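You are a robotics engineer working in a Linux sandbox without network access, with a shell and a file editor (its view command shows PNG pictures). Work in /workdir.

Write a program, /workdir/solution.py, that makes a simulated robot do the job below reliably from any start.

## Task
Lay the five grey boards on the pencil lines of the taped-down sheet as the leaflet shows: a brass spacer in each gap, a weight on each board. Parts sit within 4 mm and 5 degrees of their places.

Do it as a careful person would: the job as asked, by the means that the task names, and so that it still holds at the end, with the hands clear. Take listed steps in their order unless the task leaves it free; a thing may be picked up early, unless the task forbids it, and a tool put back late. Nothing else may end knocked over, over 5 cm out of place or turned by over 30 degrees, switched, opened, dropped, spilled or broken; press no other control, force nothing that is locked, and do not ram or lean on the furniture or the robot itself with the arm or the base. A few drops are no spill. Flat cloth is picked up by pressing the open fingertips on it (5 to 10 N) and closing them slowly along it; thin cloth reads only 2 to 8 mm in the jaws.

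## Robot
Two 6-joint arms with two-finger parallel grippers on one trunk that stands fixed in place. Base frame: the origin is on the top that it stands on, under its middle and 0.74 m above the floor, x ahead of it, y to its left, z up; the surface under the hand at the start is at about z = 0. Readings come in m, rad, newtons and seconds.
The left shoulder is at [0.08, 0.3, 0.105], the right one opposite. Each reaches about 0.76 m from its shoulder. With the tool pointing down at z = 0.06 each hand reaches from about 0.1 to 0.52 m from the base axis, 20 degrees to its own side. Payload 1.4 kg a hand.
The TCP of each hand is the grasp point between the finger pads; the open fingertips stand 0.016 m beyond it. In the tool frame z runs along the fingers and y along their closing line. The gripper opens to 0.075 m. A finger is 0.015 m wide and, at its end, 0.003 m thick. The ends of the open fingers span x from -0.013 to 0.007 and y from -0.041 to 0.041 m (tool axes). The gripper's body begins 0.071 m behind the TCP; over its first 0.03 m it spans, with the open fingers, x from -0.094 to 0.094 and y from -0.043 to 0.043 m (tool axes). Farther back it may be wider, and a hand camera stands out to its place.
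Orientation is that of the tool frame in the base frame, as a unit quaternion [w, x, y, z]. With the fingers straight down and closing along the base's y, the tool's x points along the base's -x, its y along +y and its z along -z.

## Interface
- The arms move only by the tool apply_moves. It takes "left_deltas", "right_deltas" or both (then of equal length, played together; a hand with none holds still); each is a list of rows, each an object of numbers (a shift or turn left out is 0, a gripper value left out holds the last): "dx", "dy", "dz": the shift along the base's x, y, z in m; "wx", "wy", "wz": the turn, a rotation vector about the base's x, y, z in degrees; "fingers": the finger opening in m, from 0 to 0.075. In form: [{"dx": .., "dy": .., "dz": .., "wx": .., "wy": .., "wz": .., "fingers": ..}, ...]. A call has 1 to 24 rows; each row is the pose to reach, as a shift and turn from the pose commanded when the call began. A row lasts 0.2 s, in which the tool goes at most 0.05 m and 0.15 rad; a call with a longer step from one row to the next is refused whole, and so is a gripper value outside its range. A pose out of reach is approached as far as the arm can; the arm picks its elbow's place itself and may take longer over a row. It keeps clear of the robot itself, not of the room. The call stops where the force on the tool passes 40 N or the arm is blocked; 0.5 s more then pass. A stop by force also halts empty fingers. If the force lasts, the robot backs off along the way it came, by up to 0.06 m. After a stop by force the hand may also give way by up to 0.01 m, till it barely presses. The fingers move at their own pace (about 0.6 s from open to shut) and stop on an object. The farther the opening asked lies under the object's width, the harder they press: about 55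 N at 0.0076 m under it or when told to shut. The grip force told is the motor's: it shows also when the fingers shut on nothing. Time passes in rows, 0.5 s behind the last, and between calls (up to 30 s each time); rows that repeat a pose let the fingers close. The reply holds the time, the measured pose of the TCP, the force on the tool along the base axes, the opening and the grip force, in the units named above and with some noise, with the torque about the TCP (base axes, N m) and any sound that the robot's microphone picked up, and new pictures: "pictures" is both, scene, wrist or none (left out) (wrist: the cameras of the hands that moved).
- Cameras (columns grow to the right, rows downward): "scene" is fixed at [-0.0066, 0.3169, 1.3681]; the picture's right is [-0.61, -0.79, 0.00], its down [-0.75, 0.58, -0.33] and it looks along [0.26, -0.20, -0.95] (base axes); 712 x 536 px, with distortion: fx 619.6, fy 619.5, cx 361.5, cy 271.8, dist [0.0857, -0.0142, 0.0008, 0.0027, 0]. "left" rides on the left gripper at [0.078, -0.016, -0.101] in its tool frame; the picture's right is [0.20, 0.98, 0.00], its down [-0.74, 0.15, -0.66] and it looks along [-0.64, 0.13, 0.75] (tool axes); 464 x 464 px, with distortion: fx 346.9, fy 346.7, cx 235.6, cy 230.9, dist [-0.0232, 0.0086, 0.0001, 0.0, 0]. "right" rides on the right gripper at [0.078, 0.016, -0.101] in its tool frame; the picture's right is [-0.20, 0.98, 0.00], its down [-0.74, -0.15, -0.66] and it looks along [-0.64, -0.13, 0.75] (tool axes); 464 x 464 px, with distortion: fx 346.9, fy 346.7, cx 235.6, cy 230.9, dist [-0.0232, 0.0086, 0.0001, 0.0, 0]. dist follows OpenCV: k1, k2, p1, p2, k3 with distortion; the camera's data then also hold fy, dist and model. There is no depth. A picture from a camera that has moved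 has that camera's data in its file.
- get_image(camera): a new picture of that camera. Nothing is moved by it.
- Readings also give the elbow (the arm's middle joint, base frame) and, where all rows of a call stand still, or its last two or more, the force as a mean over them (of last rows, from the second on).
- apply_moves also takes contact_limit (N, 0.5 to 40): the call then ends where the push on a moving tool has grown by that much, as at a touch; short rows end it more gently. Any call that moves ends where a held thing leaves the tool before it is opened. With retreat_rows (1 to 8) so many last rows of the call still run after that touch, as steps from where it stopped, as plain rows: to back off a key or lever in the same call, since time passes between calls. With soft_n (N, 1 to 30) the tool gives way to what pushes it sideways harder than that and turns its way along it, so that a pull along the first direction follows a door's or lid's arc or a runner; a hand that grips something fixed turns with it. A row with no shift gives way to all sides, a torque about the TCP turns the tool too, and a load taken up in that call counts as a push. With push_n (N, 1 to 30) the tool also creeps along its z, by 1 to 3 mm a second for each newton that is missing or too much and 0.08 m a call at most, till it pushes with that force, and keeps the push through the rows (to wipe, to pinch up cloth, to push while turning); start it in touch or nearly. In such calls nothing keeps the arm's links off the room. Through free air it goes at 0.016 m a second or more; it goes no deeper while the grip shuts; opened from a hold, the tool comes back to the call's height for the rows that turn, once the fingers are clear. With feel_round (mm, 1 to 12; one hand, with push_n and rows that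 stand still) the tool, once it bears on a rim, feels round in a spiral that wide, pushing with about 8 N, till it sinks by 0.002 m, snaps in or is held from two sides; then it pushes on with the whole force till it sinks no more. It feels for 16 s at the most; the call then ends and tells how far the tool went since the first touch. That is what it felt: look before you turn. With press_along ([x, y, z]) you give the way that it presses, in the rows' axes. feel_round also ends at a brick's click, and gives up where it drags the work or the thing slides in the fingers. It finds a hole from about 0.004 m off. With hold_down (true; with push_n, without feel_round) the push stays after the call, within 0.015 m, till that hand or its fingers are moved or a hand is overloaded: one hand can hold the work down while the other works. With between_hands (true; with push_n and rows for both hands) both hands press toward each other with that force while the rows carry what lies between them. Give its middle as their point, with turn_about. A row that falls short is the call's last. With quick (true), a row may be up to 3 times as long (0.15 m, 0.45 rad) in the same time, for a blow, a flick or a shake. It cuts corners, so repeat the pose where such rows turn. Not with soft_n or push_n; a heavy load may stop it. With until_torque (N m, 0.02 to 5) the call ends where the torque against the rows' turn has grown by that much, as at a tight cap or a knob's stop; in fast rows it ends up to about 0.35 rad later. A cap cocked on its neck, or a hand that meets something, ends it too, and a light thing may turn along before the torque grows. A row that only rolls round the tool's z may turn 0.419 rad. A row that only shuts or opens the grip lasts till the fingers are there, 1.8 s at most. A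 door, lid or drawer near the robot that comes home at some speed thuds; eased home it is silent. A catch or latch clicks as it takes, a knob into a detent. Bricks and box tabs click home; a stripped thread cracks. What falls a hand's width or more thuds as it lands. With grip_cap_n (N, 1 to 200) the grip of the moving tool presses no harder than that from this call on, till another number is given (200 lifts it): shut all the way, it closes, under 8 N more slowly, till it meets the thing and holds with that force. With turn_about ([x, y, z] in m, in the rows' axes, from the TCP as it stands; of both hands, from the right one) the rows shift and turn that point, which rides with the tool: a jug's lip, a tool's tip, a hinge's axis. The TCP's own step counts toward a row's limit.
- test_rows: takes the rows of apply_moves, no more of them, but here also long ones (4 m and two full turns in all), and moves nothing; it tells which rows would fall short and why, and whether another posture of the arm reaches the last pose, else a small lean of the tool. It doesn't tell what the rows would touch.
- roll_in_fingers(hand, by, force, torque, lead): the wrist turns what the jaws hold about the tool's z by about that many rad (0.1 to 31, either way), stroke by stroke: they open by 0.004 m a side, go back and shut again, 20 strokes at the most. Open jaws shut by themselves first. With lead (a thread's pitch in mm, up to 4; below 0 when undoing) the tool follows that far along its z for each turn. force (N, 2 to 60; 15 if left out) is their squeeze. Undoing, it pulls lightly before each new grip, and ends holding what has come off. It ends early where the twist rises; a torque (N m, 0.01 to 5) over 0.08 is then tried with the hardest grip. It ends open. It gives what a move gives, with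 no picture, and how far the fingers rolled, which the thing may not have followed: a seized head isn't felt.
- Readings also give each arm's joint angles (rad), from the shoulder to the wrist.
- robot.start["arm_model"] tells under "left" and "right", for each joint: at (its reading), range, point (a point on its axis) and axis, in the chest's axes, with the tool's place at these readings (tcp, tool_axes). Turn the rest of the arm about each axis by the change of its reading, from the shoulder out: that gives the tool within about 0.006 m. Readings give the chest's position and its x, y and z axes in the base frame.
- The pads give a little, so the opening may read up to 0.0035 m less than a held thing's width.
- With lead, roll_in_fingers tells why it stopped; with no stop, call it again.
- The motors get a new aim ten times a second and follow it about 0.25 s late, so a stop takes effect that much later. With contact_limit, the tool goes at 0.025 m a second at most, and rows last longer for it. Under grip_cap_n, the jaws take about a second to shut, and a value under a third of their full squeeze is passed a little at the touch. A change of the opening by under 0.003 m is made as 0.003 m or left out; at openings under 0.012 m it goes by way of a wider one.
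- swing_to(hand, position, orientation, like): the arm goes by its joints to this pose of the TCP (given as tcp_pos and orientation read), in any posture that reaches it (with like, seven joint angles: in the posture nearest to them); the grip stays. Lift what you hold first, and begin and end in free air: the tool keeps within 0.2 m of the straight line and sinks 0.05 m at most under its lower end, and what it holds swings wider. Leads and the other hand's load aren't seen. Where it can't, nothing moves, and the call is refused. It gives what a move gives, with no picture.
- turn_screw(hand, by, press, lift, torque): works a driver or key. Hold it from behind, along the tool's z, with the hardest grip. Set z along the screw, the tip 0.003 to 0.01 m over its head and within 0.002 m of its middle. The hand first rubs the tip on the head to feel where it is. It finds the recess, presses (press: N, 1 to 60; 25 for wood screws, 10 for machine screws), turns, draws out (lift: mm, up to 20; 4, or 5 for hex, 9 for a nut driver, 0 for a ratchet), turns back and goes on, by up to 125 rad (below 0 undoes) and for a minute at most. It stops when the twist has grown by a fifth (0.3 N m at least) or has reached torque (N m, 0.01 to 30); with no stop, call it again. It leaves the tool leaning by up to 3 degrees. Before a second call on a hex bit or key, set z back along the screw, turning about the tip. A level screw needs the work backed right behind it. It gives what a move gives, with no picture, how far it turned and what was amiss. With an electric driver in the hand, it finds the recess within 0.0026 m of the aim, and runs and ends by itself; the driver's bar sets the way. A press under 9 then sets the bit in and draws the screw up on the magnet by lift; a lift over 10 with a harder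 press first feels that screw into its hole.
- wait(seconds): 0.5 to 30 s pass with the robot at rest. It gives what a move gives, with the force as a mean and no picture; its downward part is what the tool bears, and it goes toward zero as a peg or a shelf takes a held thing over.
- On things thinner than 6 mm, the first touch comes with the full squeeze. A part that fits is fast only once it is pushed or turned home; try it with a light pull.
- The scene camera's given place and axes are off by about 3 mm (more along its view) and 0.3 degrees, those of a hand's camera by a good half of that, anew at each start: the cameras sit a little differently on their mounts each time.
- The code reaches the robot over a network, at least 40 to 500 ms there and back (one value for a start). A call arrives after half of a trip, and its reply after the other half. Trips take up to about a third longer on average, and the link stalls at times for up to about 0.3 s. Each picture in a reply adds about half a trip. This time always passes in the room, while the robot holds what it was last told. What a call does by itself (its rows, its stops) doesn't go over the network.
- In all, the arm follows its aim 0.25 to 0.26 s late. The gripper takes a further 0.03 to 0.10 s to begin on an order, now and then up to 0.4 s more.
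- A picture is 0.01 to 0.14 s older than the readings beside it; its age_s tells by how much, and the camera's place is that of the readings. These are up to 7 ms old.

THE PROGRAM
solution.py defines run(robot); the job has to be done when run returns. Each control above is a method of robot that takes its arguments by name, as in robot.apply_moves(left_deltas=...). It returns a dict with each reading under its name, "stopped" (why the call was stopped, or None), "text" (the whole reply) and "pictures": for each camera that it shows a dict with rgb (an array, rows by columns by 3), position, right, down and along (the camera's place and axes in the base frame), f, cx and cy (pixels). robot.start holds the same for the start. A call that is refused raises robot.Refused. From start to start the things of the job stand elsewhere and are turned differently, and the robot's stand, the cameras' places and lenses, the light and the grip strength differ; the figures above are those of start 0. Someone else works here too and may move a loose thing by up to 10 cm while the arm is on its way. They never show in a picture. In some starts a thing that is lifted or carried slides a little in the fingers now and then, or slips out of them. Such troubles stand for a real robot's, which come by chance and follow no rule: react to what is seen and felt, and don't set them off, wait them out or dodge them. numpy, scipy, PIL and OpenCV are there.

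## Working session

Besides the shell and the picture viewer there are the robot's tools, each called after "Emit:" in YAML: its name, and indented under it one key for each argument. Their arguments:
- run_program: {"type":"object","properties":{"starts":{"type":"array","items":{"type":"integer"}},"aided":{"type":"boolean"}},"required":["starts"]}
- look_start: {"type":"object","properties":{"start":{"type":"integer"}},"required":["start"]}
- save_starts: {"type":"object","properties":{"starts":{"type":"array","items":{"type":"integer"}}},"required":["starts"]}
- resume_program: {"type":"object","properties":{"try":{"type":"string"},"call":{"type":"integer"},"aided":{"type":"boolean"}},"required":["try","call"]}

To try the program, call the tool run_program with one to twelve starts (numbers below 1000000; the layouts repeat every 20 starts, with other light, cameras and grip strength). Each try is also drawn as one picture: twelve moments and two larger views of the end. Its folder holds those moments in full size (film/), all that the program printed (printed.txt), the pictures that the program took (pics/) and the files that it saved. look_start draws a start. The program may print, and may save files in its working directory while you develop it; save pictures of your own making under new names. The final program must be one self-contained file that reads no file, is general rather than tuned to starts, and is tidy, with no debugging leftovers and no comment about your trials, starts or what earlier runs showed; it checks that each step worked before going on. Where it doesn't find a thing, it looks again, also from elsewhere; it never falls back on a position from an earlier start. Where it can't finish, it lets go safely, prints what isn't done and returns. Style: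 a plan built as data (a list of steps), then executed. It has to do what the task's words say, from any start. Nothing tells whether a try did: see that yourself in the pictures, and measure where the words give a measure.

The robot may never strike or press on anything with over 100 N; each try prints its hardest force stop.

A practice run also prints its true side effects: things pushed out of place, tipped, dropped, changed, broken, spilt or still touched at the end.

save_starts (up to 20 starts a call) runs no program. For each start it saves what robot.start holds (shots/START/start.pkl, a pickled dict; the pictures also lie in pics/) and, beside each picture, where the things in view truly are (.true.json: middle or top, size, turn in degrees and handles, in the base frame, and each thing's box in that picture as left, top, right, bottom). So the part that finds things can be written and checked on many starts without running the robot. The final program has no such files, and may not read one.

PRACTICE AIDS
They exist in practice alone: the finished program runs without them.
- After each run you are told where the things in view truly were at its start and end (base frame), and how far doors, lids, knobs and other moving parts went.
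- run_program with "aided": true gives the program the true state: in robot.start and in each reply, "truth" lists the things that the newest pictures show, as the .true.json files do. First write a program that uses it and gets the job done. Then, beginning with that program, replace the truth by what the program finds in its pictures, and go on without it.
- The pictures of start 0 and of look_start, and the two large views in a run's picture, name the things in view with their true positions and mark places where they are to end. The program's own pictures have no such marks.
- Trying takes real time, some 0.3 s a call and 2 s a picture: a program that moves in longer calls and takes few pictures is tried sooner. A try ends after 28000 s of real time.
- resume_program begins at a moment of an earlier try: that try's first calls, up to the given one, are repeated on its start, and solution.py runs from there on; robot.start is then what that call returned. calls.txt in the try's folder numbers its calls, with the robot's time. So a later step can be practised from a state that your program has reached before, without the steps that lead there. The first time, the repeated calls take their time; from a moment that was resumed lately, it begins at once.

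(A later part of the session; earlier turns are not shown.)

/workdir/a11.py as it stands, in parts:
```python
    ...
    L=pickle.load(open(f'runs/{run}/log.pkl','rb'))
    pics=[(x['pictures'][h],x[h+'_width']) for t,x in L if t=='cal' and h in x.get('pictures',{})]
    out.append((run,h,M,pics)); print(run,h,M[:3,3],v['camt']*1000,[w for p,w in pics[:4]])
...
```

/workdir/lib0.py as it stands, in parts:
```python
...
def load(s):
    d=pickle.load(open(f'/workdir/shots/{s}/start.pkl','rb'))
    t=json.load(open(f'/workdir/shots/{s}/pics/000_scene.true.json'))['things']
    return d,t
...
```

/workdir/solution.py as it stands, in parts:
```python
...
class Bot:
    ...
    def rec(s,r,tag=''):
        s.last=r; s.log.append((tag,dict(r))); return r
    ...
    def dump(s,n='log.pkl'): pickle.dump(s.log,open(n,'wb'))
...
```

View /workdir/v/s.png

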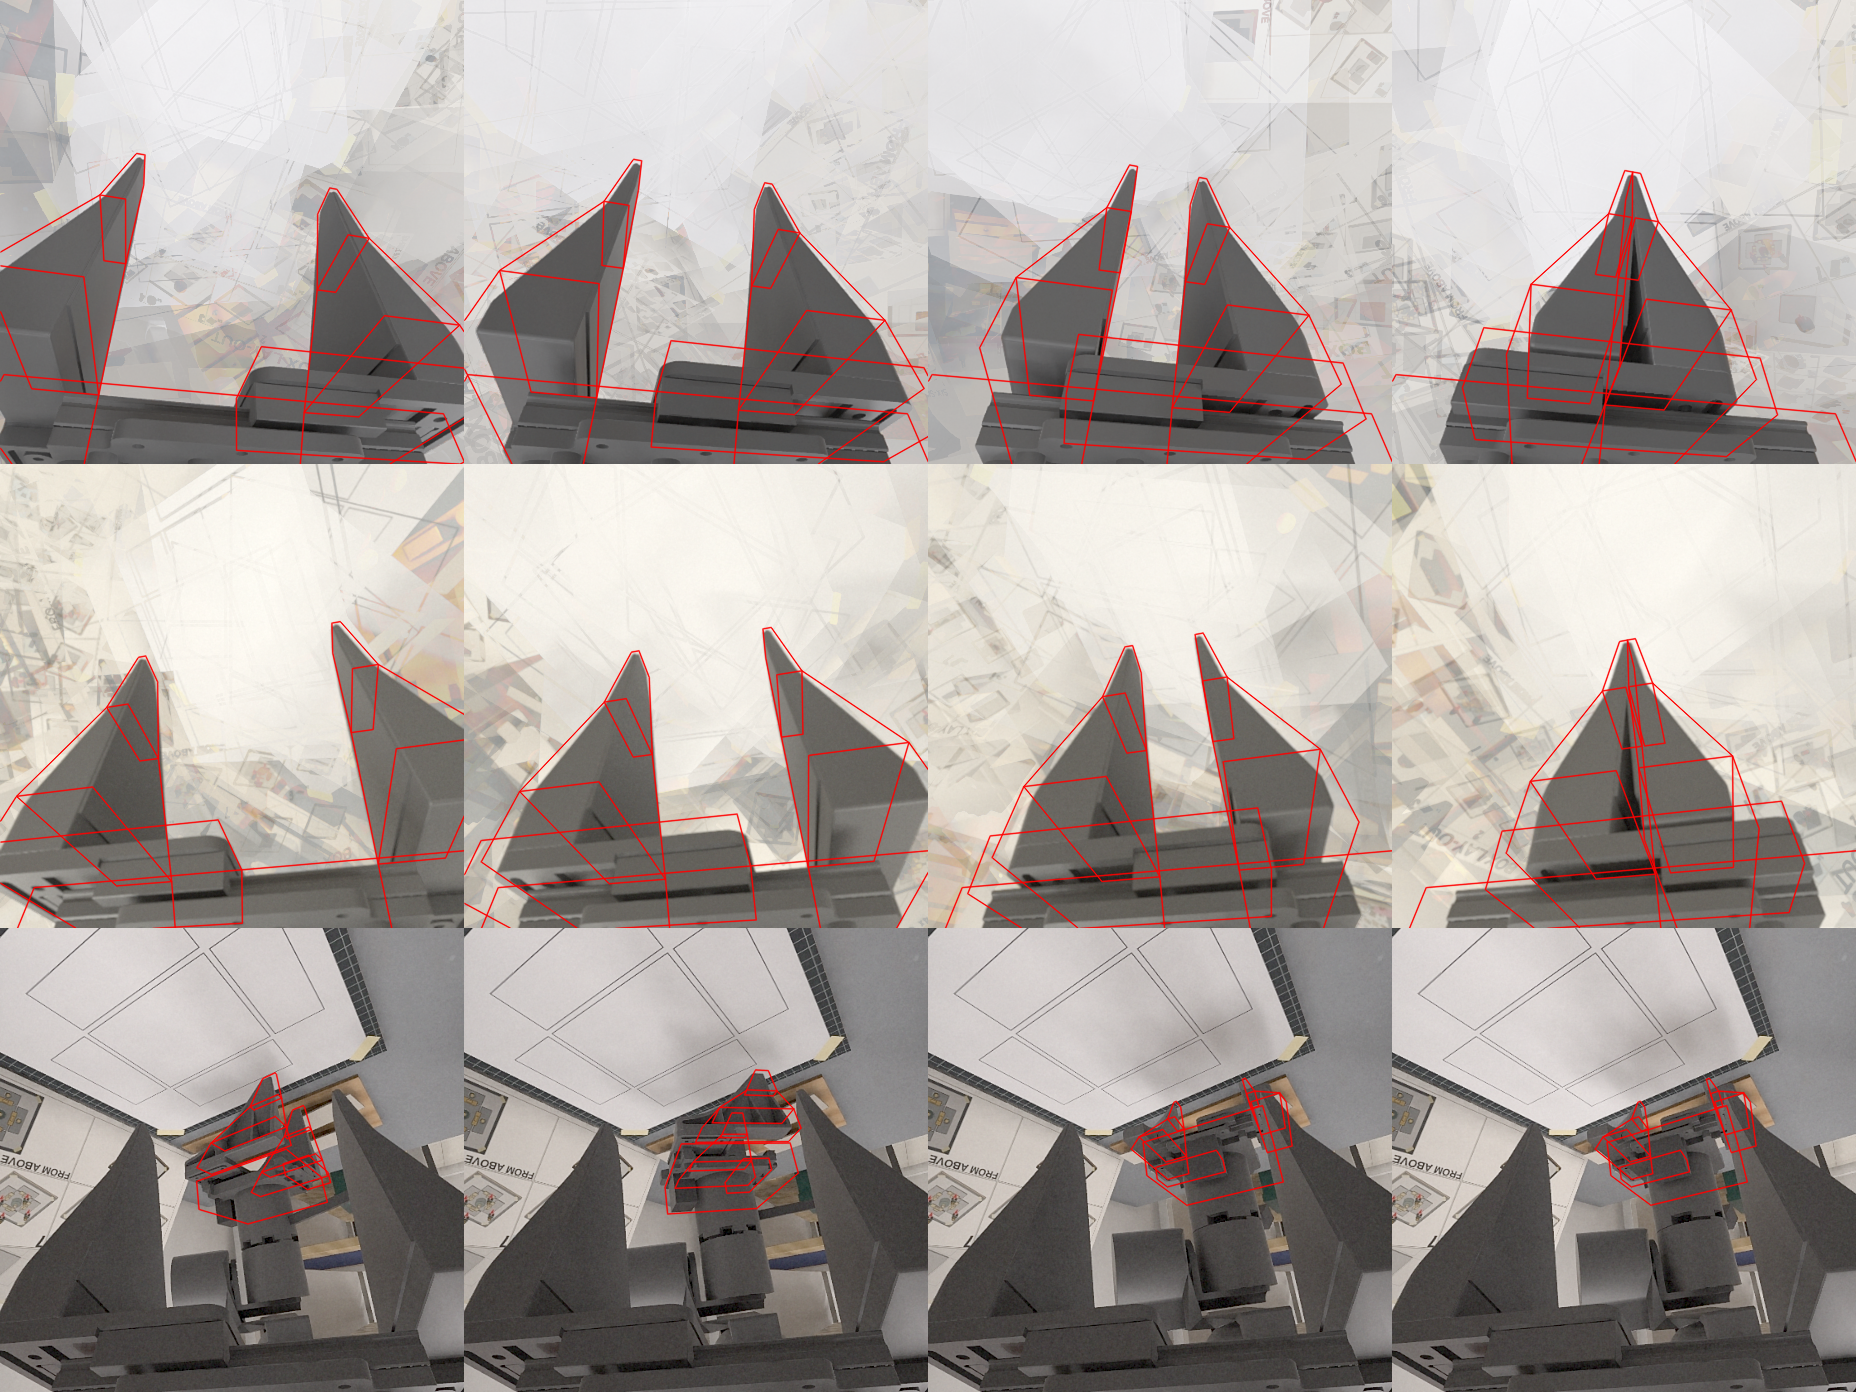

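```bash
mkdir -p /workdir/src /workdir/old && cd /workdir && mv a[0-9]*.py e[0-9].py kin.py old/ && cat > src/p1_geometry.py <<'E'
"""Lay out the five boards of a box on the pencil lines, with spacers and weights.

The arms are first calibrated on the pencil lines, the table is surveyed with the hand
cameras, and then the leaflet's steps (see PLAN) are done and checked one by one.
All lengths are in metres and all poses are 4 x 4 matrices in the table's frame.
"""
import itertools
from dataclasses import dataclass, field
from functools import cached_property

import cv2
import numpy as np
from scipy import ndimage
from scipy.spatial.transform import Rotation

X, Y, Z = np.eye(3)
DEG, MM = np.pi / 180, 1e-3
DOWN = np.diag([-1.0, 1.0, -1.0])


class Trouble(Exception):
    """Something did not work as it was meant to."""


# ---------------------------------------------------------------- poses

def turn(vector):
    """Rotation matrices of rotation vectors."""
    vector = np.array(vector, float)
    return Rotation.from_rotvec(vector.reshape(-1, 3)).as_matrix().reshape(vector.shape + (3,))


def about(axis, angle):
    return turn(np.multiply.outer(angle, axis))


def pose(rotation=np.eye(3), place=(0, 0, 0)):
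    place = np.asarray(place, float)
    result = np.zeros(np.broadcast_shapes(rotation.shape[:-2], place.shape[:-1]) + (4, 4))
    result[..., :3, :3], result[..., :3, 3], result[..., 3, 3] = rotation, place, 1
    return result


def shift(*place):
    return pose(place=place[0] if len(place) == 1 else place)


def inverse(frame):
    return np.linalg.inv(frame)


def carried(frame, points):
    """Points given in a frame, in the axes that the frame is given in."""
    return np.asarray(points) @ np.swapaxes(frame[..., :3, :3], -1, -2) + (
        frame[:3, 3] if frame.ndim == 2 else frame[..., None, :3, 3])


def difference(to, start):
    """Turn and shift (six numbers) that lead from one pose to another."""
    rotation = to[..., :3, :3] @ np.swapaxes(start[..., :3, :3], -1, -2)
    vector = Rotation.from_matrix(rotation.reshape(-1, 3, 3)).as_rotvec()
    return np.concatenate([vector.reshape(rotation.shape[:-1]),
                           to[..., :3, 3] - start[..., :3, 3]], axis=-1)


def nudged(frame, step):
    """The pose after a turn about its own origin and a shift."""
    return pose(turn(step[..., :3]) @ frame[..., :3, :3], frame[..., :3, 3] + step[..., 3:])


def length(vector):
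    return np.linalg.norm(vector, axis=-1)


def unit(vector):
    return vector / (length(vector)[..., None] + 1e-12)


def grid(*axes):
    """All combinations of the given values, one in a row."""
    return np.stack(np.meshgrid(*axes, indexing="ij"), axis=-1).reshape(-1, len(axes))


E
cat > src/p2_arm.py <<'E'
# ---------------------------------------------------------------- the arms

JOINT_LOW = np.array([-2.583, -1.536, 0.035, -1.536, 0.035, -2.059])
JOINT_HIGH = np.array([3.019, 2.059, 3.054, 1.536, 3.107, 2.059])
SHOULDER = np.array([0.02, 0, 0.105])
UPPER_ARM, FOREARM, WRIST_LINK = 0.264, np.array([0.245, 0, 0.06]), 0.074
WRIST_TO_TCP = np.array([0.044, 0, 0.1663])
LINK_MASSES = (1.4, 1.0, 0.45, 0.4, 0.7)
WIDEST = 0.075

# Ways in which the true arm differs from its readings: usual value and spread.
ARM_ERRORS = {
    "offset": (np.zeros(6), np.array([1, 0.5, 0.5, 2.5, 2, 3.5]) * DEG),
    "flex": (np.array([0, 0.045, 0.11, 0.2, 0.13, 0]) * DEG,
             np.array([0.001, 0.03, 0.04, 0.1, 0.1, 0.1]) * DEG),
    "play": (np.array([0, 0.18, 0, 0.03, 0.1, 0.04]) * DEG,
             np.array([0.001, 0.1, 0.05, 0.06, 0.06, 0.05]) * DEG),
    "lag": (np.array([-0.07, 0, -0.01, -0.02, 0, -0.035]) * DEG, np.full(6, 0.03 * DEG)),
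    "stand": (np.array([-0.1 * DEG, -0.7 * DEG, 0, 0, 0, 0]),
              np.array([0.3 * DEG, 0.45 * DEG, 0.01 * DEG, 15 * MM, 10 * MM, 3 * MM])),
    "mount": (np.zeros(6), np.array([0.18 * DEG] * 3 + [1.5 * MM, 1.5 * MM, 2.2 * MM])),
}
USUAL_ERRORS, ERROR_SPREAD = (np.array(column) for column in zip(*ARM_ERRORS.values()))
SIGHTING_NOISE = np.array([0.12 * DEG] * 3 + [0.45 * MM] * 3)
USUAL_FRICTION = np.array([3, 7, 6, 4.5, 5, 7]) * 1e-3


def forward(side, joints):
    """Tool pose, joint places and joint axes of an arm, reckoned from its foot."""
    swing = about(Z, -side * joints[..., 0])
    pitches = np.cumsum(joints[..., 1:4] - [0, np.pi / 2, np.pi / 2], axis=-1)
    upper, fore, link = (swing @ about(Y, pitches[..., i]) for i in range(3))
    shoulder = swing @ SHOULDER
    elbow = shoulder + UPPER_ARM * upper[..., 2]
    knuckle = elbow + fore @ FOREARM
    wrist = knuckle - WRIST_LINK * link[..., 2]
    hand = (link @ about(X, side * (joints[..., 4] - np.pi / 2))
            @ about(Z, side * joints[..., 5]) @ DOWN)
    places = np.stack([shoulder, shoulder, elbow, knuckle, wrist, wrist], axis=-2)
    axes = np.stack([-side * swing[..., 2], swing[..., 1], swing[..., 1], swing[..., 1],
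                     side * link[..., 0], -side * hand[..., 2]], axis=-2)
    return pose(hand, wrist + hand @ WRIST_TO_TCP), places, axes


def backward(side, tool):
    """Joint angles for tool poses, and how much stretch of the arm they leave."""
    wrist = tool[..., :3, 3] - tool[..., :3, :3] @ WRIST_TO_TCP - SHOULDER[2] * Z
    bearing = np.arctan2(wrist[..., 1], wrist[..., 0])
    hand = about(Z, -bearing) @ tool[..., :3, :3] @ DOWN
    pitch = np.arctan2(hand[..., 0, 2], hand[..., 2, 2])
    out = length(wrist[..., :2]) - SHOULDER[0] + WRIST_LINK * np.sin(pitch)
    up = wrist[..., 2] + WRIST_LINK * np.cos(pitch)
    span, a, b = np.hypot(out, up), UPPER_ARM, length(FOREARM)
    shoulder = np.arctan2(out, up) - np.arccos(
        np.clip((a * a + span * span - b * b) / (2 * a * span), -1, 1))
    elbow = np.arctan2(FOREARM[2], FOREARM[0]) + np.arccos(
        np.clip((span * span - a * a - b * b) / (2 * a * b), -1, 1))
    joints = np.stack([-side * bearing, shoulder, elbow, pitch + np.pi - shoulder - elbow,
                       np.pi / 2 - side * np.arcsin(np.clip(hand[..., 1, 2], -1, 1)),
                       side * np.arctan2(hand[..., 1, 0], hand[..., 1, 1])], axis=-1)
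    return joints, a + b - span


def gravity_torques(side, joints, load):
    tool, places, axes = forward(side, joints)
    middles = [(places[..., i, :] + places[..., i + 1, :]) / 2 for i in (1, 2, 3)]
    middles += [places[..., 4, :], places[..., 5, :] + tool[..., :3, :3] @ [0.012, 0, 0.07],
                tool[..., :3, 3]]
    torques = np.zeros(joints.shape)
    for last, (mass, middle) in enumerate(zip(LINK_MASSES + (load,), middles), start=2):
        moment = np.cross(middle[..., None, :] - places, -9.81 * mass * Z)
        torques[..., :last] += (moment * axes).sum(-1)[..., :last]
    return torques


def camera_pose(picture):
    axes = np.array([picture["right"], picture["down"], picture["along"]]).T
    return pose(Rotation.from_matrix(axes).as_matrix(), picture["position"])


class Arm:
    """One arm. It takes and gives true poses, and makes up for the friction in its joints."""

    def __init__(self, robot, name):
        self.robot, self.name = robot, name
        self.side = 1 if name == "left" else -1
        self.foot = shift(0.06, 0.3 * self.side, 0)
        self.errors, self.sightings = USUAL_ERRORS.copy(), []
        self.doubt = np.diag(ERROR_SPREAD.ravel() ** 2)
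        self.friction, self.sag, self.stops = USUAL_FRICTION.copy(), np.zeros(6), []
        self.load, self.white = 0.0, None
        self.read(robot.start)
        self.aim = self.joints
        self.nominal_mount = (inverse(self.foot @ forward(self.side, self.joints)[0])
                              @ camera_pose(robot.start["pictures"][name]))

    def read(self, reply):
        w, x, y, z = reply[self.name + "_orientation"]
        tool = pose(Rotation.from_quat([x, y, z, w]).as_matrix(), reply[self.name + "_tcp_pos"])
        self.joints = backward(self.side, inverse(self.foot) @ tool)[0]
        self.width = reply[self.name + "_width"]
        self.squeeze = reply[self.name + "_gripper_force"]

    # From readings to true poses and back.

    def slack(self, joints, push, errors):
        torques = gravity_torques(self.side, joints, self.load)
        offset, flex, play, lag = errors[:4]
        return offset + flex * torques + play * np.tanh(torques / 0.05) + lag * np.tanh(push / 1e-3)

    def stand(self, errors):
        return nudged(self.foot, errors[4])

    def tool_at(self, joints, push=0.0, errors=None):
        errors = self.errors if errors is None else errors
        return self.stand(errors) @ forward(self.side, joints + self.slack(joints, push, errors))[0]

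    def mount(self, errors=None):
        """The camera's pose in the tool frame."""
        return nudged(self.nominal_mount, (self.errors if errors is None else errors)[5])

    @property
    def tool(self):
        return self.tool_at(self.joints, self.aim - self.joints)

    def solve(self, tool, push=0.0):
        """Joint readings for true tool poses, and how far (rad) each keeps from a limit."""
        true, stretch = backward(self.side, inverse(self.stand(self.errors)) @ tool)
        joints = true - self.slack(true - self.errors[0], push, self.errors)
        room = np.minimum(joints - JOINT_LOW, JOINT_HIGH - joints).min(-1)
        return joints, np.minimum(room, 8 * stretch)

    def camera_at(self, joints, push, errors):
        return self.tool_at(joints, push, errors) @ self.mount(errors)

    def calibrate(self, camera):
        """Take in that the camera is now seen to have this true pose."""
        self.sightings.append((self.joints, self.aim - self.joints, camera))
        joints, pushes, cameras = (np.array(column) for column in zip(*self.sightings))
        ahead = shift(0, 0, 0.15)

        def misfit(scaled):
            errors = USUAL_ERRORS + scaled.reshape(-1, 6) * ERROR_SPREAD
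            reckoned = self.camera_at(joints, pushes, errors)
            return (difference(reckoned @ ahead, cameras @ ahead) / SIGHTING_NOISE).ravel()

        scaled = ((self.errors - USUAL_ERRORS) / ERROR_SPREAD).ravel()
        ones = np.eye(scaled.size)
        for _ in range(3):
            now = misfit(scaled)
            slopes = np.array([misfit(scaled + 1e-3 * one) - now for one in ones]).T / 1e-3
            weights = 1 / (1 + (now / 3) ** 2) if len(joints) > 5 else np.ones(now.size)
            certainty = slopes.T * weights @ slopes + ones
            scaled = scaled - np.linalg.solve(certainty, slopes.T * weights @ now + scaled)
        self.errors = USUAL_ERRORS + scaled.reshape(-1, 6) * ERROR_SPREAD
        self.doubt = np.linalg.inv(certainty) * np.outer(ERROR_SPREAD, ERROR_SPREAD)

    # Moving.

    def send(self, aims, fingers=None, step=0.04, **options):
        """Command the joints through these aims, in rows that are short enough."""
        rows, last = [], self.aim
        for aim in aims:
            for count in itertools.count(1):
                part = np.linspace(last, aim, count + 1)
                tools = forward(self.side, part)[0]
                steps = difference(tools[1:], tools[:-1])
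                if length(steps[:, 3:]).max() < step and length(steps[:, :3]).max() < 0.14:
                    break
            rows += list(part[1:])
            last = aim
        for first in range(0, len(rows), 24):
            part = np.array(rows[first:first + 24])
            steps = difference(forward(self.side, part)[0], forward(self.side, self.aim)[0])
            names = ("wx", "wy", "wz", "dx", "dy", "dz")
            deltas = [dict(zip(names, (row / ([DEG] * 3 + [1] * 3)).tolist())) for row in steps]
            if fingers is not None:
                deltas = [dict(row, fingers=float(fingers)) for row in deltas]
            reply = self.robot.apply_moves(**{self.name + "_deltas": deltas}, **options)
            self.read(reply)
            self.aim = part[-1]
            if reply["stopped"] or any("out of reach" in key for key in reply):
                self.aim = self.joints
                raise Trouble(f"the {self.name} arm stopped short ({reply['stopped']})")

    def follow(self, path, **options):
        """Pass through joint readings; each joint's aim leads by its friction."""
        aims, last, lead = [], self.joints, self.aim - self.joints
        for joints in path:
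            way = joints - last
            moving = np.abs(way) > 4e-4
            lead = np.where(moving, self.sag + np.sign(way) * self.friction, lead)
            last = np.where(moving, joints, last)
            aims.append(last + lead)
        self.send(aims, **options)

    def glide(self, tool, step=0.01, **options):
        """Move the tool in a straight line."""
        start = self.tool
        way = difference(tool, start)
        count = int(max(length(way[3:]) / step, length(way[:3]) / (5 * step))) + 1
        path, room = self.solve(nudged(start, np.outer(np.arange(1, count + 1) / count, way)))
        if room.min() < 0.01:
            raise Trouble(f"the {self.name} arm cannot reach there")
        self.follow(path, **options)

    def grip(self, fingers, **options):
        self.send([self.aim] * 2, fingers=fingers, **options)


E
cat > src/p3_room.py <<'E'
# ---------------------------------------------------------------- shapes

@dataclass
class Solid:
    """An upright box or cylinder in a thing's frame; `size` is x, y (or diameter) and height."""
    size: tuple
    bottom: float = 0.0
    round: bool = False

    @cached_property
    def corners(self):
        x, y, height = self.size
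        ring = (about(Z, np.arange(24) * 15 * DEG) @ X * x / 2 if self.round
                else grid([-x / 2, x / 2], [-y / 2, y / 2], [0]))
        return np.vstack([ring + self.bottom * Z, ring + (self.bottom + height) * Z])

    def distance(self, points):
        beyond = np.abs(points - (self.bottom + self.size[2] / 2) * Z) - np.array(self.size) / 2
        if self.round:
            beyond[..., :2] = (length(points[..., :2]) - self.size[0] / 2)[..., None] - [0, 1]
        return length(np.maximum(beyond, 0)) + np.minimum(beyond.max(-1), 0)


# Cross-sections of a finger: tool z, inner and outer face (from the pad), back and front edge.
FINGER = np.array([[16, 0, 3.2, -7.5, 6.5], [-13, 0.5, 8.5, -25, 6.5],
                   [-50, 3, 27, -68, 6], [-66, 4, 28, -88, 6]]) * MM
# Balls round the rest of the hand: tool x, y, z and radius.
HAND_BALLS = np.vstack([
    grid([-0.079, -0.056, -0.032, -0.009], np.linspace(-0.035, 0.035, 4), [-0.083], [0.016]),
    grid([-0.044], [0], [-0.115, -0.145, -0.175], [0.036]),
    [[0.02, 0, -0.112, 0.02], [0.05, 0, -0.112, 0.02]],
    grid([0.086], [-0.016, 0.016], [-0.11], [0.022])])


def finger_hulls(width):
    """Corners of convex pieces that make up the two fingers."""
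    for sign in (-1, 1):
        sections = [grid([back, front], sign * (width / 2 + np.array([inner, outer])), [z])
                    for z, inner, outer, back, front in FINGER]
        yield from (np.vstack(pair) for pair in zip(sections, sections[1:]))


def hand_balls(width):
    """Balls (x, y, z, radius) on the hand; the farther from the tips, the more margin."""
    balls = [HAND_BALLS]
    for z in np.array([16, 7, -3, -13, -25, -37, -50, -66]) * MM:
        inner, outer, back, front = (np.interp(-z, -FINGER[:, 0], c) for c in FINGER.T[1:])
        across = np.linspace(back, front, int((front - back) / 0.016) + 2)
        faces = width / 2 + np.array([inner, outer])
        balls.append(grid(across, np.r_[-faces, faces], [z], [0.04 * (FINGER[0, 0] - z)]))
    return np.vstack(balls)


# ---------------------------------------------------------------- the room

SHEET_HEIGHT, PAPER, MAT = 0.0135, 0.29, 0.32
STAND_POST = Solid((0.1, 0.1, 1.4), round=True)
ARM_COLUMN = Solid((0.11, 0.11, 0.15), round=True)
CELL, ROOM_CORNER, ROOM_CELLS = 0.01, np.array([-0.15, -0.75, 0.055]), (105, 151, 30)
LOW_CLUTTER, TALL_CLUTTER = 0.13, 0.3


class Room:
    """What the arms have to keep clear of: known things, and space not yet seen to be free."""

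    def __init__(self, sheet, arms):
        self.sheet, self.things = sheet, []
        self.fixed = [(sheet, Solid((MAT, MAT, 0.1), -0.1)), (np.eye(4), STAND_POST)]
        self.fixed += [(arm.foot, ARM_COLUMN) for arm in arms]
        cells = ROOM_CORNER + CELL * grid(*map(np.arange, ROOM_CELLS))
        local = carried(inverse(sheet), cells)
        height = np.where(local[:, 0] > MAT / 2, TALL_CLUTTER, LOW_CLUTTER)
        self.unseen = cells[(cells[:, 2] < height) & (np.abs(local[:, :2]).max(1) > MAT / 2)]

    def clear_away(self, free):
        self.unseen = self.unseen[~free]
        self.__dict__.pop("depth", None)

    @cached_property
    def depth(self):
        """How deep each cell lies in unseen space (below zero: how far from it)."""
        full = np.zeros(ROOM_CELLS, bool)
        full[tuple(np.rint((self.unseen - ROOM_CORNER) / CELL).astype(int).T)] = True
        return CELL * np.where(full, ndimage.distance_transform_edt(full) - 0.5,
                               0.5 - ndimage.distance_transform_edt(~full))

    def clearance(self, points, radii, ignore=()):
        """Least distance of sets of balls from the table and from all that is known."""
        solids = self.fixed + [(thing.pose, solid) for thing in self.things
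                               if thing not in ignore for solid in thing.kind.solids]
        least = (points[..., 2] - radii).min(-1)
        low, high = points.reshape(-1, 3).min(0), points.reshape(-1, 3).max(0)
        for frame, solid in solids:
            place = frame[:3, 3]
            if length(place - np.clip(place, low, high)) < length(solid.size) + 0.08:
                away = solid.distance(carried(inverse(frame), points)) - radii
                least = np.minimum(least, away.min(-1))
        return least

    def intrusion(self, points, radii):
        """How far sets of balls reach into unseen space, with a margin."""
        cells = np.moveaxis((points - ROOM_CORNER) / CELL, -1, 0)
        depth = ndimage.map_coordinates(self.depth, cells, order=1, mode="nearest")
        return np.maximum(depth + radii + 0.008, 0).max(-1)

    def risk(self, arm, joints, width, load=None, ignore=(), margin=0.015):
        """A cost for each posture; it is over 1000 where the arm would touch something."""
        balls = hand_balls(width) if load is None else np.vstack([hand_balls(width), load])
        tool, places, _ = forward(arm.side, joints + arm.errors[0])
        stand = arm.stand(arm.errors)
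        elbow, knuckle = places[..., 2, :], places[..., 3, :]
        forearm = np.stack([knuckle + share * (elbow - knuckle) for share in (0, 0.2, 0.4)], -2)
        points = np.concatenate([carried(arm.tool_at(joints), balls[:, :3]),
                                 carried(stand, forearm)], axis=-2)
        radii = np.r_[balls[:, 3], [0.04] * 3]
        clearance = self.clearance(points, radii, ignore)
        return (20 * np.maximum(1 - clearance / margin, 0) ** 2 + 1000 * (clearance < 0)
                + 500 * self.intrusion(points, radii))


# ---------------------------------------------------------------- ways through the room

def raised(arm, joints, rise):
    """A posture above this one; the tool tilts and draws in as far as reach demands."""
    tool = arm.tool_at(joints)
    out = unit((tool[:3, 3] - arm.foot[:3, 3]) * [1, 1, 0])
    tilt, back = grid(np.arange(0, 61, 6) * DEG, np.arange(0, 0.16, 0.02)).T
    steps = np.hstack([np.outer(tilt, np.cross(out, Z)), rise * Z - np.outer(back, out)])
    postures, room = arm.solve(nudged(tool, steps))
    return postures[np.argmin(tilt + 8 * back + 100 * (room < 0.05))] if room.max() > 0.05 else joints


def best_way(room, arm, goal, width, load=None, ignore=()):
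    """The lowest clear path of joint readings to a posture, and its cost."""
    start = arm.joints
    heights = arm.tool_at(np.array([start, goal]))[:, 2, 3]
    at_ends = room.risk(arm, np.array([start, goal]), width, load, ignore)
    options = []
    for level in (0, 0.1, 0.15, 0.2, 0.26, 0.33):
        if level and level <= heights.min():
            continue
        above = [raised(arm, joints, level - height) if level > height else joints
                 for joints, height in zip((start, goal), heights)]
        corners = [start] + above + [goal]
        samples = np.vstack([np.linspace(a, b, int(np.abs(b - a).max() / 0.05) + 2)
                             for a, b in zip(corners, corners[1:])])
        risks = room.risk(arm, samples, width, load, ignore)
        excess = max(risks.max() - at_ends.max(), 0)
        options.append((excess + risks.mean() + 5 * level, corners[1:]))
        if risks.max() < 0.5:
            break
    cost, path = min(options, key=lambda option: option[0])
    return [joints for joints, before in zip(path, [start] + path) if joints is not before], cost


def travel(room, arm, goal, fingers=None, load=None, ignore=(), **options):
    path, cost = best_way(room, arm, goal, max(arm.width, fingers or 0), load, ignore)
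    if cost > 900:
        raise Trouble(f"the {arm.name} arm has no clear way")
    arm.follow(path, fingers=fingers, **options)


E
cat > src/p4_view.py <<'E'
# ---------------------------------------------------------------- pictures

def sample(image, pixels):
    """Values of an image at fractional pixel positions (column, row)."""
    where = [pixels[..., 1], pixels[..., 0]]
    if image.ndim == 3:
        return np.stack([sample(image[..., i], pixels) for i in range(image.shape[2])], -1)
    return ndimage.map_coordinates(image, where, order=1, mode="nearest", output=np.float32)


class View:
    """A picture with the true pose of its camera; `hand` holds the hulls that block it."""

    def __init__(self, picture, camera, white=None, hand=()):
        self.picture, self.camera, self.hand = picture, camera, hand
        self.place = camera[:3, 3]
        self.rgb = picture["rgb"].astype(np.float32) / np.float32(255 if white is None else white)

    def local(self, points):
        return (points - self.place) @ self.camera[:3, :3]

    def project(self, points):
        local, lens = self.local(points), self.picture
        x, y = np.moveaxis(np.clip(local[..., :2] / np.maximum(local[..., 2:], 1e-4), -2, 2), -1, 0)
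        k1, k2, p1, p2, k3 = lens["dist"]
        r2 = np.minimum(x * x + y * y, 1.5)
        scale = 1 + r2 * (k1 + r2 * (k2 + r2 * k3))
        return np.stack([
            (x * scale + 2 * p1 * x * y + p2 * (r2 + 2 * x * x)) * lens["f"] + lens["cx"],
            (y * scale + 2 * p2 * x * y + p1 * (r2 + 2 * y * y)) * lens["fy"] + lens["cy"]], -1)

    def slopes(self, points, normals, pivot):
        """How far points move along picture directions as their thing turns and shifts."""
        local = self.local(points)
        inward = -(normals * local[:, :2]).sum(1) / local[:, 2]
        pull = np.c_[normals, inward] * self.picture["f"] / local[:, 2:] @ self.camera[:3, :3].T
        return np.hstack([np.cross(points - pivot, pull), pull])

    def shadow(self, hulls, grow=0):
        """The pixels that convex hulls cover."""
        mask = np.zeros(self.rgb.shape[:2], np.uint8)
        for hull in hulls:
            if self.local(hull)[:, 2].max() > 0:
                outline = cv2.convexHull(self.project(hull).astype(np.float32))
                cv2.fillConvexPoly(mask, np.rint(outline * 16).astype(np.int32), 1, shift=4)
        kernel = cv2.getStructuringElement(cv2.MORPH_ELLIPSE, (2 * abs(grow) + 1,) * 2)
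        return (cv2.dilate if grow > 0 else cv2.erode)(mask, kernel) > 0

    @cached_property
    def free(self):
        """The pixels that show the room and not the hand."""
        return np.pad(~self.shadow(self.hand, 4)[2:-2, 2:-2], 2)

    def on(self, mask, pixels):
        """A mask's values at pixel positions; outside the picture, those of its rim."""
        column, row = np.moveaxis(np.rint(pixels).astype(int), -1, 0)
        return mask[np.clip(row, 0, mask.shape[0] - 1), np.clip(column, 0, mask.shape[1] - 1)]

    @cached_property
    def shade(self):
        """The logarithm of the brightness."""
        return np.log(cv2.GaussianBlur(self.rgb.mean(2), (0, 0), 0.7) + 0.02)


def hand_view(arm):
    picture = arm.robot.get_image(camera=arm.name)["pictures"][arm.name]
    tool, reach = arm.tool, arm.side * (arm.width / 2 + np.array([-0.034, 0.03]))
    hulls = [*finger_hulls(arm.width), grid([-0.02, 0.008], reach, [-0.074, -0.063]),
             grid([-0.094, 0.004], [-0.048, 0.048], [-0.1, -0.071])]
    return View(picture, tool @ arm.mount(), arm.white, [carried(tool, hull) for hull in hulls])


def refine(start, measure, spread, reaches, usual=None):
    """Fit a pose to picture measurements, which are sought less and less far from it.

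    `measure(pose, reach)` gives slopes, misses and weights; `spread` (turn, shift) tells how
    far the pose may well lie from the usual one.
    """
    fitted, hold = start, 1 / np.asarray(spread) ** 2
    for reach in reaches:
        slopes, misses, weights = measure(fitted, reach)
        away = difference(fitted, start if usual is None else usual)
        fitted = nudged(fitted, np.linalg.solve(slopes.T * weights @ slopes + np.diag(hold),
                                                slopes.T * weights @ misses - hold * away))
    return fitted


def edge_points(corners, spacing):
    """Points along the sides of a polygon, and the direction of their side."""
    points, ways = [], []
    for a, b in zip(corners, np.roll(corners, -1, axis=0)):
        count = max(int(length(b - a) / spacing), 2)
        points.append(a + np.linspace(0.05, 0.95, count)[:, None] * (b - a))
        ways.append(np.tile(unit(b - a), (count, 1)))
    return np.vstack(points), np.vstack(ways)


def rectangle(x, y, z=0.0):
    return np.array([[-x, -y, 2 * z], [x, -y, 2 * z], [x, y, 2 * z], [-x, y, 2 * z]]) / 2


def across(view, points, ways):
    """Pixels of edge points, with unit vectors along and across the edge in the picture."""
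    pixels = view.project(points)
    along = unit(view.project(points + MM * ways) - pixels)
    return pixels, along, along[:, ::-1] * [1, -1]


# ---------------------------------------------------------------- the sheet

FLOOR_SIZE, WALL_HEIGHT, GAP, BOARD = (0.13, 0.11), 0.05, 0.006, 0.0023
PENCIL = 0.5 * MM


def pencil_lines():
    x, y = FLOOR_SIZE
    out = GAP + WALL_HEIGHT / 2
    outlines = [(0, 0, x, y)]
    outlines += [(0, sign * (y / 2 + out), x, WALL_HEIGHT) for sign in (-1, 1)]
    outlines += [(sign * (x / 2 + out), 0, WALL_HEIGHT, y) for sign in (-1, 1)]
    lines = [edge_points(rectangle(a + PENCIL, b + PENCIL) + [u, v, 0], 0.003)
             for u, v, a, b in outlines]
    return [np.vstack(column) for column in zip(*lines)]


LINE_POINTS, LINE_WAYS = pencil_lines()


def find_sheet(view):
    """The rough pose of the white sheet on its dark mat, or None."""
    step = 0.003
    xs, ys = np.arange(-0.1, 0.8, step), np.arange(-0.65, 0.65, step)
    pixels = view.project(grid(xs, ys, [SHEET_HEIGHT])).reshape(len(xs), len(ys), 2)
    shade, seen = sample(view.shade, pixels), view.on(view.free, pixels)
    shade = np.where(seen, shade - np.median(shade[seen]), 0).astype(np.float32)
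    offsets = grid(*[np.arange(-76, 77) * step] * 2, [0])
    best = (0.7, None)
    for yaw in np.arange(-45, 45) * DEG:
        ring = np.abs(offsets @ about(Z, yaw)).max(1).reshape(153, 153)
        paper = np.abs(ring - PAPER / 2 + 0.006) < 0.006
        mat = (ring > PAPER / 2) & (ring < MAT / 2 - 0.003)
        kernel = (paper / paper.sum() - mat / mat.sum()).astype(np.float32)
        contrast = cv2.filter2D(shade, -1, kernel, borderType=cv2.BORDER_CONSTANT)
        i, j = np.unravel_index(contrast.argmax(), contrast.shape)
        if contrast[i, j] > best[0]:
            best = contrast[i, j], pose(about(Z, yaw), [xs[i], ys[j], SHEET_HEIGHT])
    return best[1]


def fit_lines(view, guesses):
    """The pose at which the bare sheet's pencil lines appear in a view, or None."""
    ground = cv2.morphologyEx(view.shade, cv2.MORPH_CLOSE, np.ones((7, 7)))
    paper = (ground > np.percentile(ground, 90) - 0.7) & view.free
    paper = ndimage.binary_erosion(paper, np.ones((7, 7)))
    away = ndimage.distance_transform_edt((ground - view.shade) * paper < 0.06)
    downhill = -np.dstack(np.gradient(cv2.GaussianBlur(away, (0, 0), 1))[::-1])
    offsets = np.arange(-2.5, 2.6, 0.25)

    def roughly(sheet, reach):
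        points = carried(sheet, LINE_POINTS[::3])
        pixels = view.project(points)
        misses = sample(away, pixels)
        weights = view.on(paper, pixels) / (1 + (misses / reach) ** 2) ** 2 / reach ** 2
        return view.slopes(points, sample(downhill, pixels), sheet[:3, 3]), misses, weights

    def agreement(sheet):
        pixels = view.project(carried(sheet, LINE_POINTS))
        return (view.on(paper, pixels) * (np.exp(-sample(away, pixels) ** 2 / 2) - 0.4)).sum()

    def finely(sheet, reach):
        points = carried(sheet, LINE_POINTS)
        pixels, along, normals = across(view, points, LINE_WAYS @ sheet[:3, :3].T)
        scan = pixels[:, None] + offsets[:, None] * normals[:, None]
        profile = np.mean([sample(view.shade, scan + k * along[:, None]) for k in range(-2, 3)], 0)
        dark = np.minimum(profile[:, :1], profile[:, -1:]) - profile
        core = np.maximum(dark - 0.3 * dark.max(1, keepdims=True), 0)
        misses = core @ offsets / (core.sum(1) + 1e-9)
        weights = view.on(paper, pixels) * (dark.max(1) > 0.03) / (1 + (misses / reach) ** 2)
        return view.slopes(points, normals, sheet[:3, 3]), misses, 10 * weights

    spread = [0.06] * 3 + [0.03] * 3
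    tries = [refine(guess, roughly, spread, (20, 12, 8, 5, 4, 3, 2, 2, 1.5)) for guess in guesses]
    sheet = refine(max(tries, key=agreement), finely, spread, (1, 1, 0.5, 0.5, 0.5))
    _, misses, weights = finely(sheet, 0.5)
    matched = ((weights > 0) & (np.abs(misses) < 0.5)).sum()
    in_sight = view.on(view.free, view.project(carried(sheet, LINE_POINTS))).sum()
    return sheet if matched > max(0.7 * in_sight, 0.5 * len(LINE_POINTS)) else None


E
cat > src/p6_look.py <<'E'
# ---------------------------------------------------------------- looking

GAZE = unit(np.array([-0.78, 0, 0.62]))  # from the camera past the fingertips, in tool axes
SIGHTINGS = 10


def gazes(arm, target, distances, bearings, slants, twists=(0,)):
    """Reachable postures that show a point: joints, and distance, bearing and slant of each.

    The bearing is reckoned from the way out of the arm's foot, the slant from straight down.
    """
    options = grid(distances, bearings, slants, twists)
    distance, bearing, slant, twist = options.T
    out = target - arm.foot[:3, 3]
    ray = GAZE * [-1, 1, 1]
    lean = slant + np.arctan2(ray[0], ray[2]) * -1
    hand = (about(Z, np.arctan2(out[1], out[0]) + bearing) @ about(Y, -lean) @ DOWN
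            @ about(GAZE, twist))
    place = target - distance[:, None] * (hand @ GAZE) - hand @ arm.mount()[:3, 3]
    joints, room = arm.solve(pose(hand, place))
    return joints[room > 0.08], options[room > 0.08]
E
```

```text
(no output)
```

```bash
cd /workdir && cat > src/p6_look.py <<'E'
# ---------------------------------------------------------------- looking

GAZE_ANGLE = 21 * DEG
GAZE = about(Y, -GAZE_ANGLE) @ Z  # from the camera past the fingertips, in tool axes
SIGHTINGS = 10


def gazes(arm, target, distances, bearings, slants, twists=(0,)):
    """Reachable postures that show a point, with the distance, bearing, slant and twist of each.

    The bearing is reckoned from the way out of the arm's foot, the slant from straight down.
    """
    options = grid(distances, bearings, slants, twists)
    distance, bearing, slant, twist = options.T
    out = target - arm.foot[:3, 3]
    hand = (about(Z, np.arctan2(out[1], out[0]) + bearing) @ about(Y, GAZE_ANGLE - slant) @ DOWN
            @ about(GAZE, twist))
    place = target - distance[:, None] * (hand @ GAZE) - hand @ arm.mount()[:3, 3]
    joints, room = arm.solve(pose(hand, place))
    return joints[room > 0.08], options[room > 0.08]


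def look(room, arm, target, distance=0.21, bearing=0.0):
    """A view of a point, as steep as can be and from about the given distance and side."""
    joints, options = gazes(arm, target, distance * np.array([0.8, 1, 1.2, 1.5]),
                            np.arange(-90, 91, 15) * DEG, np.arange(15, 71, 7.5) * DEG,
                            np.array([-40, 0, 40]) * DEG)
    if not len(joints):
        raise Trouble(f"the {arm.name} hand cannot look there")
    costs = (8 * np.abs(np.log(options[:, 0] / distance)) + 4 * np.abs(options[:, 1] - bearing)
             + 6 * options[:, 2] ** 2 + 2 * np.abs(options[:, 3]))
    best = np.argsort(costs)[:150]
    costs = costs[best] + room.risk(arm, joints[best], WIDEST, margin=0.04)
    travel(room, arm, joints[best[costs.argmin()]])
    return hand_view(arm)


def paper_white(view, sheet):
    pixels = view.project(carried(sheet, grid(*[np.linspace(-0.12, 0.12, 25)] * 2, [0])))
    colours = sample(view.picture["rgb"], pixels[view.on(view.free, pixels)])
    return np.percentile(colours, 70, axis=0)


def calibrate(room, arm):
    """Learn an arm's errors from the pencil lines, seen from postures far apart."""
    joints, _ = gazes(arm, room.sheet[:3, 3], (0.25, 0.3, 0.36, 0.42), np.arange(-60, 61, 20) * DEG,
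                      np.arange(25, 61, 8) * DEG, np.arange(-90, 91, 30) * DEG)
    risks = room.risk(arm, joints, WIDEST, margin=0.08)
    joints = joints[risks < risks.min() + 2]
    novelty, whites = 3 - 0.1 * length(joints - joints.mean(0)), []
    chance = np.random.default_rng(0)
    for _ in range(2 * SIGHTINGS):
        goal = joints[novelty.argmax()]
        novelty = np.minimum(novelty, length((joints - goal) * [1.5, 1, 1, 1, 1, 0.6]))
        travel(room, arm, goal)
        view = hand_view(arm)
        draws = chance.multivariate_normal(arm.errors.ravel(), arm.doubt,
                                           6 if len(arm.sightings) > 3 else 40)
        guesses = [view.camera @ inverse(arm.camera_at(arm.joints, 0, errors.reshape(-1, 6)))
                   @ room.sheet for errors in draws]
        seen = fit_lines(view, [room.sheet] + guesses)
        if seen is not None:
            arm.calibrate(room.sheet @ inverse(seen) @ view.camera)
            whites.append(paper_white(view, seen))
        if len(arm.sightings) == SIGHTINGS:
            arm.white = np.median(whites, axis=0)
            return
    raise Trouble(f"the {arm.name} hand could not make out the pencil lines")


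def rest_posture(arm):
    outward = about(Z, 75 * DEG * arm.side)
    return backward(arm.side, pose(outward @ about(Y, -25 * DEG) @ DOWN, outward @ [0.2, 0, 0.23]))[0]


def survey_points(room, arm):
    points = grid(np.arange(0.02, 0.7, 0.15), arm.side * np.arange(0.07, 0.6, 0.16), [0])
    points += room.sheet[1, 3] * Y
    away = length(points - arm.foot[:3, 3])
    return points[(away > 0.13) & (away < 0.75) & (length(points) > 0.1)]


E
cat > dev_e5.py <<'E'
import pickle, time
LOG=[]
def keep(tag,v,arm=None):
    LOG.append(dict(tag=tag,picture=dict(v.picture,rgb=cv2.imencode('.png',v.picture['rgb'])[1]),camera=v.camera,hand=v.hand,name=arm.name if arm else 'scene',white=None if arm is None else arm.white,
      joints=None if arm is None else arm.joints,aim=None if arm is None else arm.aim))
_hv=hand_view
TAG=['cal']
def hand_view(arm):
    v=_hv(arm); keep(TAG[0],v,arm); return v
def servo_test(room,arm):
    rng=np.random.default_rng(1); out=[]
    for k in range(8):
        c=room.sheet[:3,3]+np.r_[rng.uniform(-0.09,0.09,2),0.06]
        o=c-arm.foot[:3,3]; az=np.arctan2(o[1],o[0])
        for t in (5,15,25,35,45,55):
            T=pose(about(Z,az)@about(Y,-t*DEG)@about(Z,rng.uniform(-1,1))@DOWN,c)
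            if arm.solve(T)[1]>0.15 and arm.solve(shift(0,0,0.03)@T)[1]>0.1: break
        else: continue
        travel(room,arm,arm.solve(shift(0,0,0.03)@T)[0]); rec=[]
        arm.glide(T); goal=arm.solve(T)[0]; rec.append((arm.joints,arm.aim,goal))
        mode=k%2
        for i in range(4):
            if mode==0: arm.follow([goal])
            else:
                e=goal-arm.joints; lead=arm.aim-arm.joints
                m=np.abs(e)>7e-4
                arm.send([np.where(m,np.where(e*lead>0,arm.aim+e,goal+np.sign(e)*arm.friction*0.8),arm.aim)])
            rec.append((arm.joints,arm.aim,goal))
        arm.send([arm.aim]*3); rec.append((arm.joints,arm.aim,goal))
        out.append(rec)
        print(arm.name,k,' '.join('%.1f'%(1000*length(difference(arm.tool_at(j),arm.tool_at(g))[3:])) for j,a,g in rec))
    return out
def run(robot):
    np.set_printoptions(precision=2,suppress=True,linewidth=170)
    arms=[Arm(robot,n) for n in('left','right')]
    data=dict(views=LOG,truth=robot.start.get('truth'))
    try:
        for arm in arms:
            up=raised(arm,arm.joints,0.11); arm.follow([raised(arm,arm.joints,0.03),up,rest_posture(arm)])
        r=robot.get_image(camera='scene'); p=r['pictures']['scene']; v=View(p,camera_pose(p)); keep('scene',v); data['truth2']=r.get('truth')
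        sheet=find_sheet(v); print('sheet',sheet[:3,3]*1000,np.degrees(difference(sheet,np.eye(4))[2])); data['sheet']=sheet
        room=Room(sheet,arms)
        for arm in arms:
            TAG[0]='cal'; n=len(LOG); calibrate(room,arm)
            J,P,C=(np.array(c) for c in zip(*arm.sightings)); e=difference(arm.camera_at(J,P,arm.errors)@shift(0,0,.15),C@shift(0,0,.15))
            print(arm.name,'views',len(LOG)-n,'rms',np.sqrt((e**2).mean(0))/([DEG]*3+[MM]*3),'white',arm.white)
            data[arm.name]=dict(errors=arm.errors,sightings=arm.sightings,mount=arm.nominal_mount,white=arm.white)
            data[arm.name]['servo']=servo_test(room,arm)
            TAG[0]='survey'
            for k,p in enumerate(survey_points(room,arm)):
                if arm.side>0 and (p[1]>sheet[1,3]+0.42): continue
                try: look(room,arm,p,0.33,(k%2-0.5)*0.6)
                except Trouble as e: print(p,e)
            travel(room,arm,rest_posture(arm))
    finally:
        pickle.dump(data,open('data.pkl','wb'))
E
cat > mk.sh <<'E'
#!/bin/bash
cat src/p*.py "$@" > solution.py
E
./mk.sh dev_e5.py
cat > t1.py <<'E'
import time
exec(open('solution.py').read())
import lib0
class Fake:
    def __init__(s,n): s.start=lib0.load(n)[0]
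for n in range(20):
    r=Fake(n); t=lib0.load(n)[1]; f=[x for x in t if x['name']=='grey floor board']
    arms=[Arm(r,k) for k in('left','right')]
    p=r.start['pictures']['scene']; t0=time.time(); S=find_sheet(View(p,camera_pose(p))); t1=time.time()
    if S is None: print(n,None); continue
    room=Room(S,arms); o=[]
    for arm in arms:
        joints,_=gazes(arm,S[:3,3],(0.25,0.3,0.36,0.42),np.arange(-60,61,20)*DEG,np.arange(25,61,8)*DEG,np.arange(-90,91,30)*DEG)
        k=room.risk(arm,joints,WIDEST,margin=0.08); o+=[len(joints),round(k.min(),1),(k<k.min()+2).sum(),len(survey_points(room,arm))]
    print(n,((S[:2,3]-np.array(f[0]['centre'][:2])-[-0.143,0.358])*1000).round() if f else S[:2,3],np.degrees(difference(S,np.eye(4))[2]).round(1),'%.1f %.1f'%(t1-t0,time.time()-t1),o)
print(rest_posture(arms[0]),arms[0].nominal_mount.round(3))
E
python3 t1.py
```

```text
0 [2. 0.] 0.0 1.0 0.3 [445, np.float64(0.0), np.int64(278), 18, 421, np.float64(0.0), np.int64(247), 17]
1 [ 2. -7.] 0.0 1.0 0.3 [416, np.float64(0.0), np.int64(269), 18, 346, np.float64(0.0), np.int64(173), 15]
2 [ 5. 11.] 0.0 1.0 0.3 [406, np.float64(0.0), np.int64(261), 17, 334, np.float64(0.0), np.int64(169), 17]
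3 None
4 [1. 2.] 0.0 1.0 0.3 [439, np.float64(0.0), np.int64(248), 16, 445, np.float64(0.0), np.int64(243), 17]
5 [ 2. 10.] 0.0 0.9 0.3 [363, np.float64(0.0), np.int64(213), 17, 207, np.float64(0.0), np.int64(86), 17]
6 [-1.  5.] 0.0 1.1 0.3 [182, np.float64(0.0), np.int64(48), 17, 410, np.float64(0.0), np.int64(90), 16]
7 [-2.  6.] 0.0 0.9 0.3 [304, np.float64(0.0), np.int64(142), 18, 320, np.float64(0.0), np.int64(127), 17]
8 [ 2. 12.] 0.0 0.9 0.3 [438, np.float64(0.0), np.int64(278), 18, 413, np.float64(0.0), np.int64(230), 17]
9 [ 2. -3.] 0.0 1.1 0.3 [447, np.float64(0.0), np.int64(282), 18, 421, np.float64(0.0), np.int64(244), 17]
10 [ 5. -7.] 0.0 1.1 0.4 [443, np.float64(0.0), np.int64(275), 16, 443, np.float64(0.0), np.int64(272), 17]
11 [11.  1.] 0.0 1.0 0.3 [378, np.float64(0.0), np.int64(229), 17, 214, np.float64(0.0), np.int64(94), 17]
12 None
13 [ 5. -2.] 0.0 0.9 0.3 [369, np.float64(0.0), np.int64(220), 17, 218, np.float64(0.0), np.int64(92), 17]
14 [-1.  8.] 0.0 1.3 0.4 [397, np.float64(0.0), np.int64(251), 17, 339, np.float64(0.0), np.int64(171), 16]
15 [-4. -3.] 0.0 1.2 0.3 [444, np.float64(0.0), np.int64(281), 18, 425, np.float64(0.0), np.int64(247), 17]
16 [-6.  1.] 0.0 1.2 0.4 [316, np.float64(0.0), np.int64(148), 17, 427, np.float64(0.0), np.int64(147), 17]
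17 [-3.  0.] 0.0 1.2 0.3 [219, np.float64(0.0), np.int64(81), 18, 346, np.float64(0.0), np.int64(107), 16]
18 [7. 6.] 0.0 1.2 0.3 [420, np.float64(0.0), np.int64(245), 18, 429, np.float64(0.0), np.int64(225), 17]
19 [ 5. -2.] 0.0 1.1 0.3 [369, np.float64(0.0), np.int64(221), 17, 218, np.float64(0.0), np.int64(92), 17]
[-1.30899694e+00 -4.05676563e-01  1.72620483e+00  1.38473207e+00
  1.57079633e+00 -2.02702327e-17] [[ 0.202 -0.738 -0.644  0.078]
 [ 0.979  0.152  0.133 -0.016]
 [ 0.    -0.657  0.754 -0.101]
 [ 0.     0.     0.     1.   ]]
```

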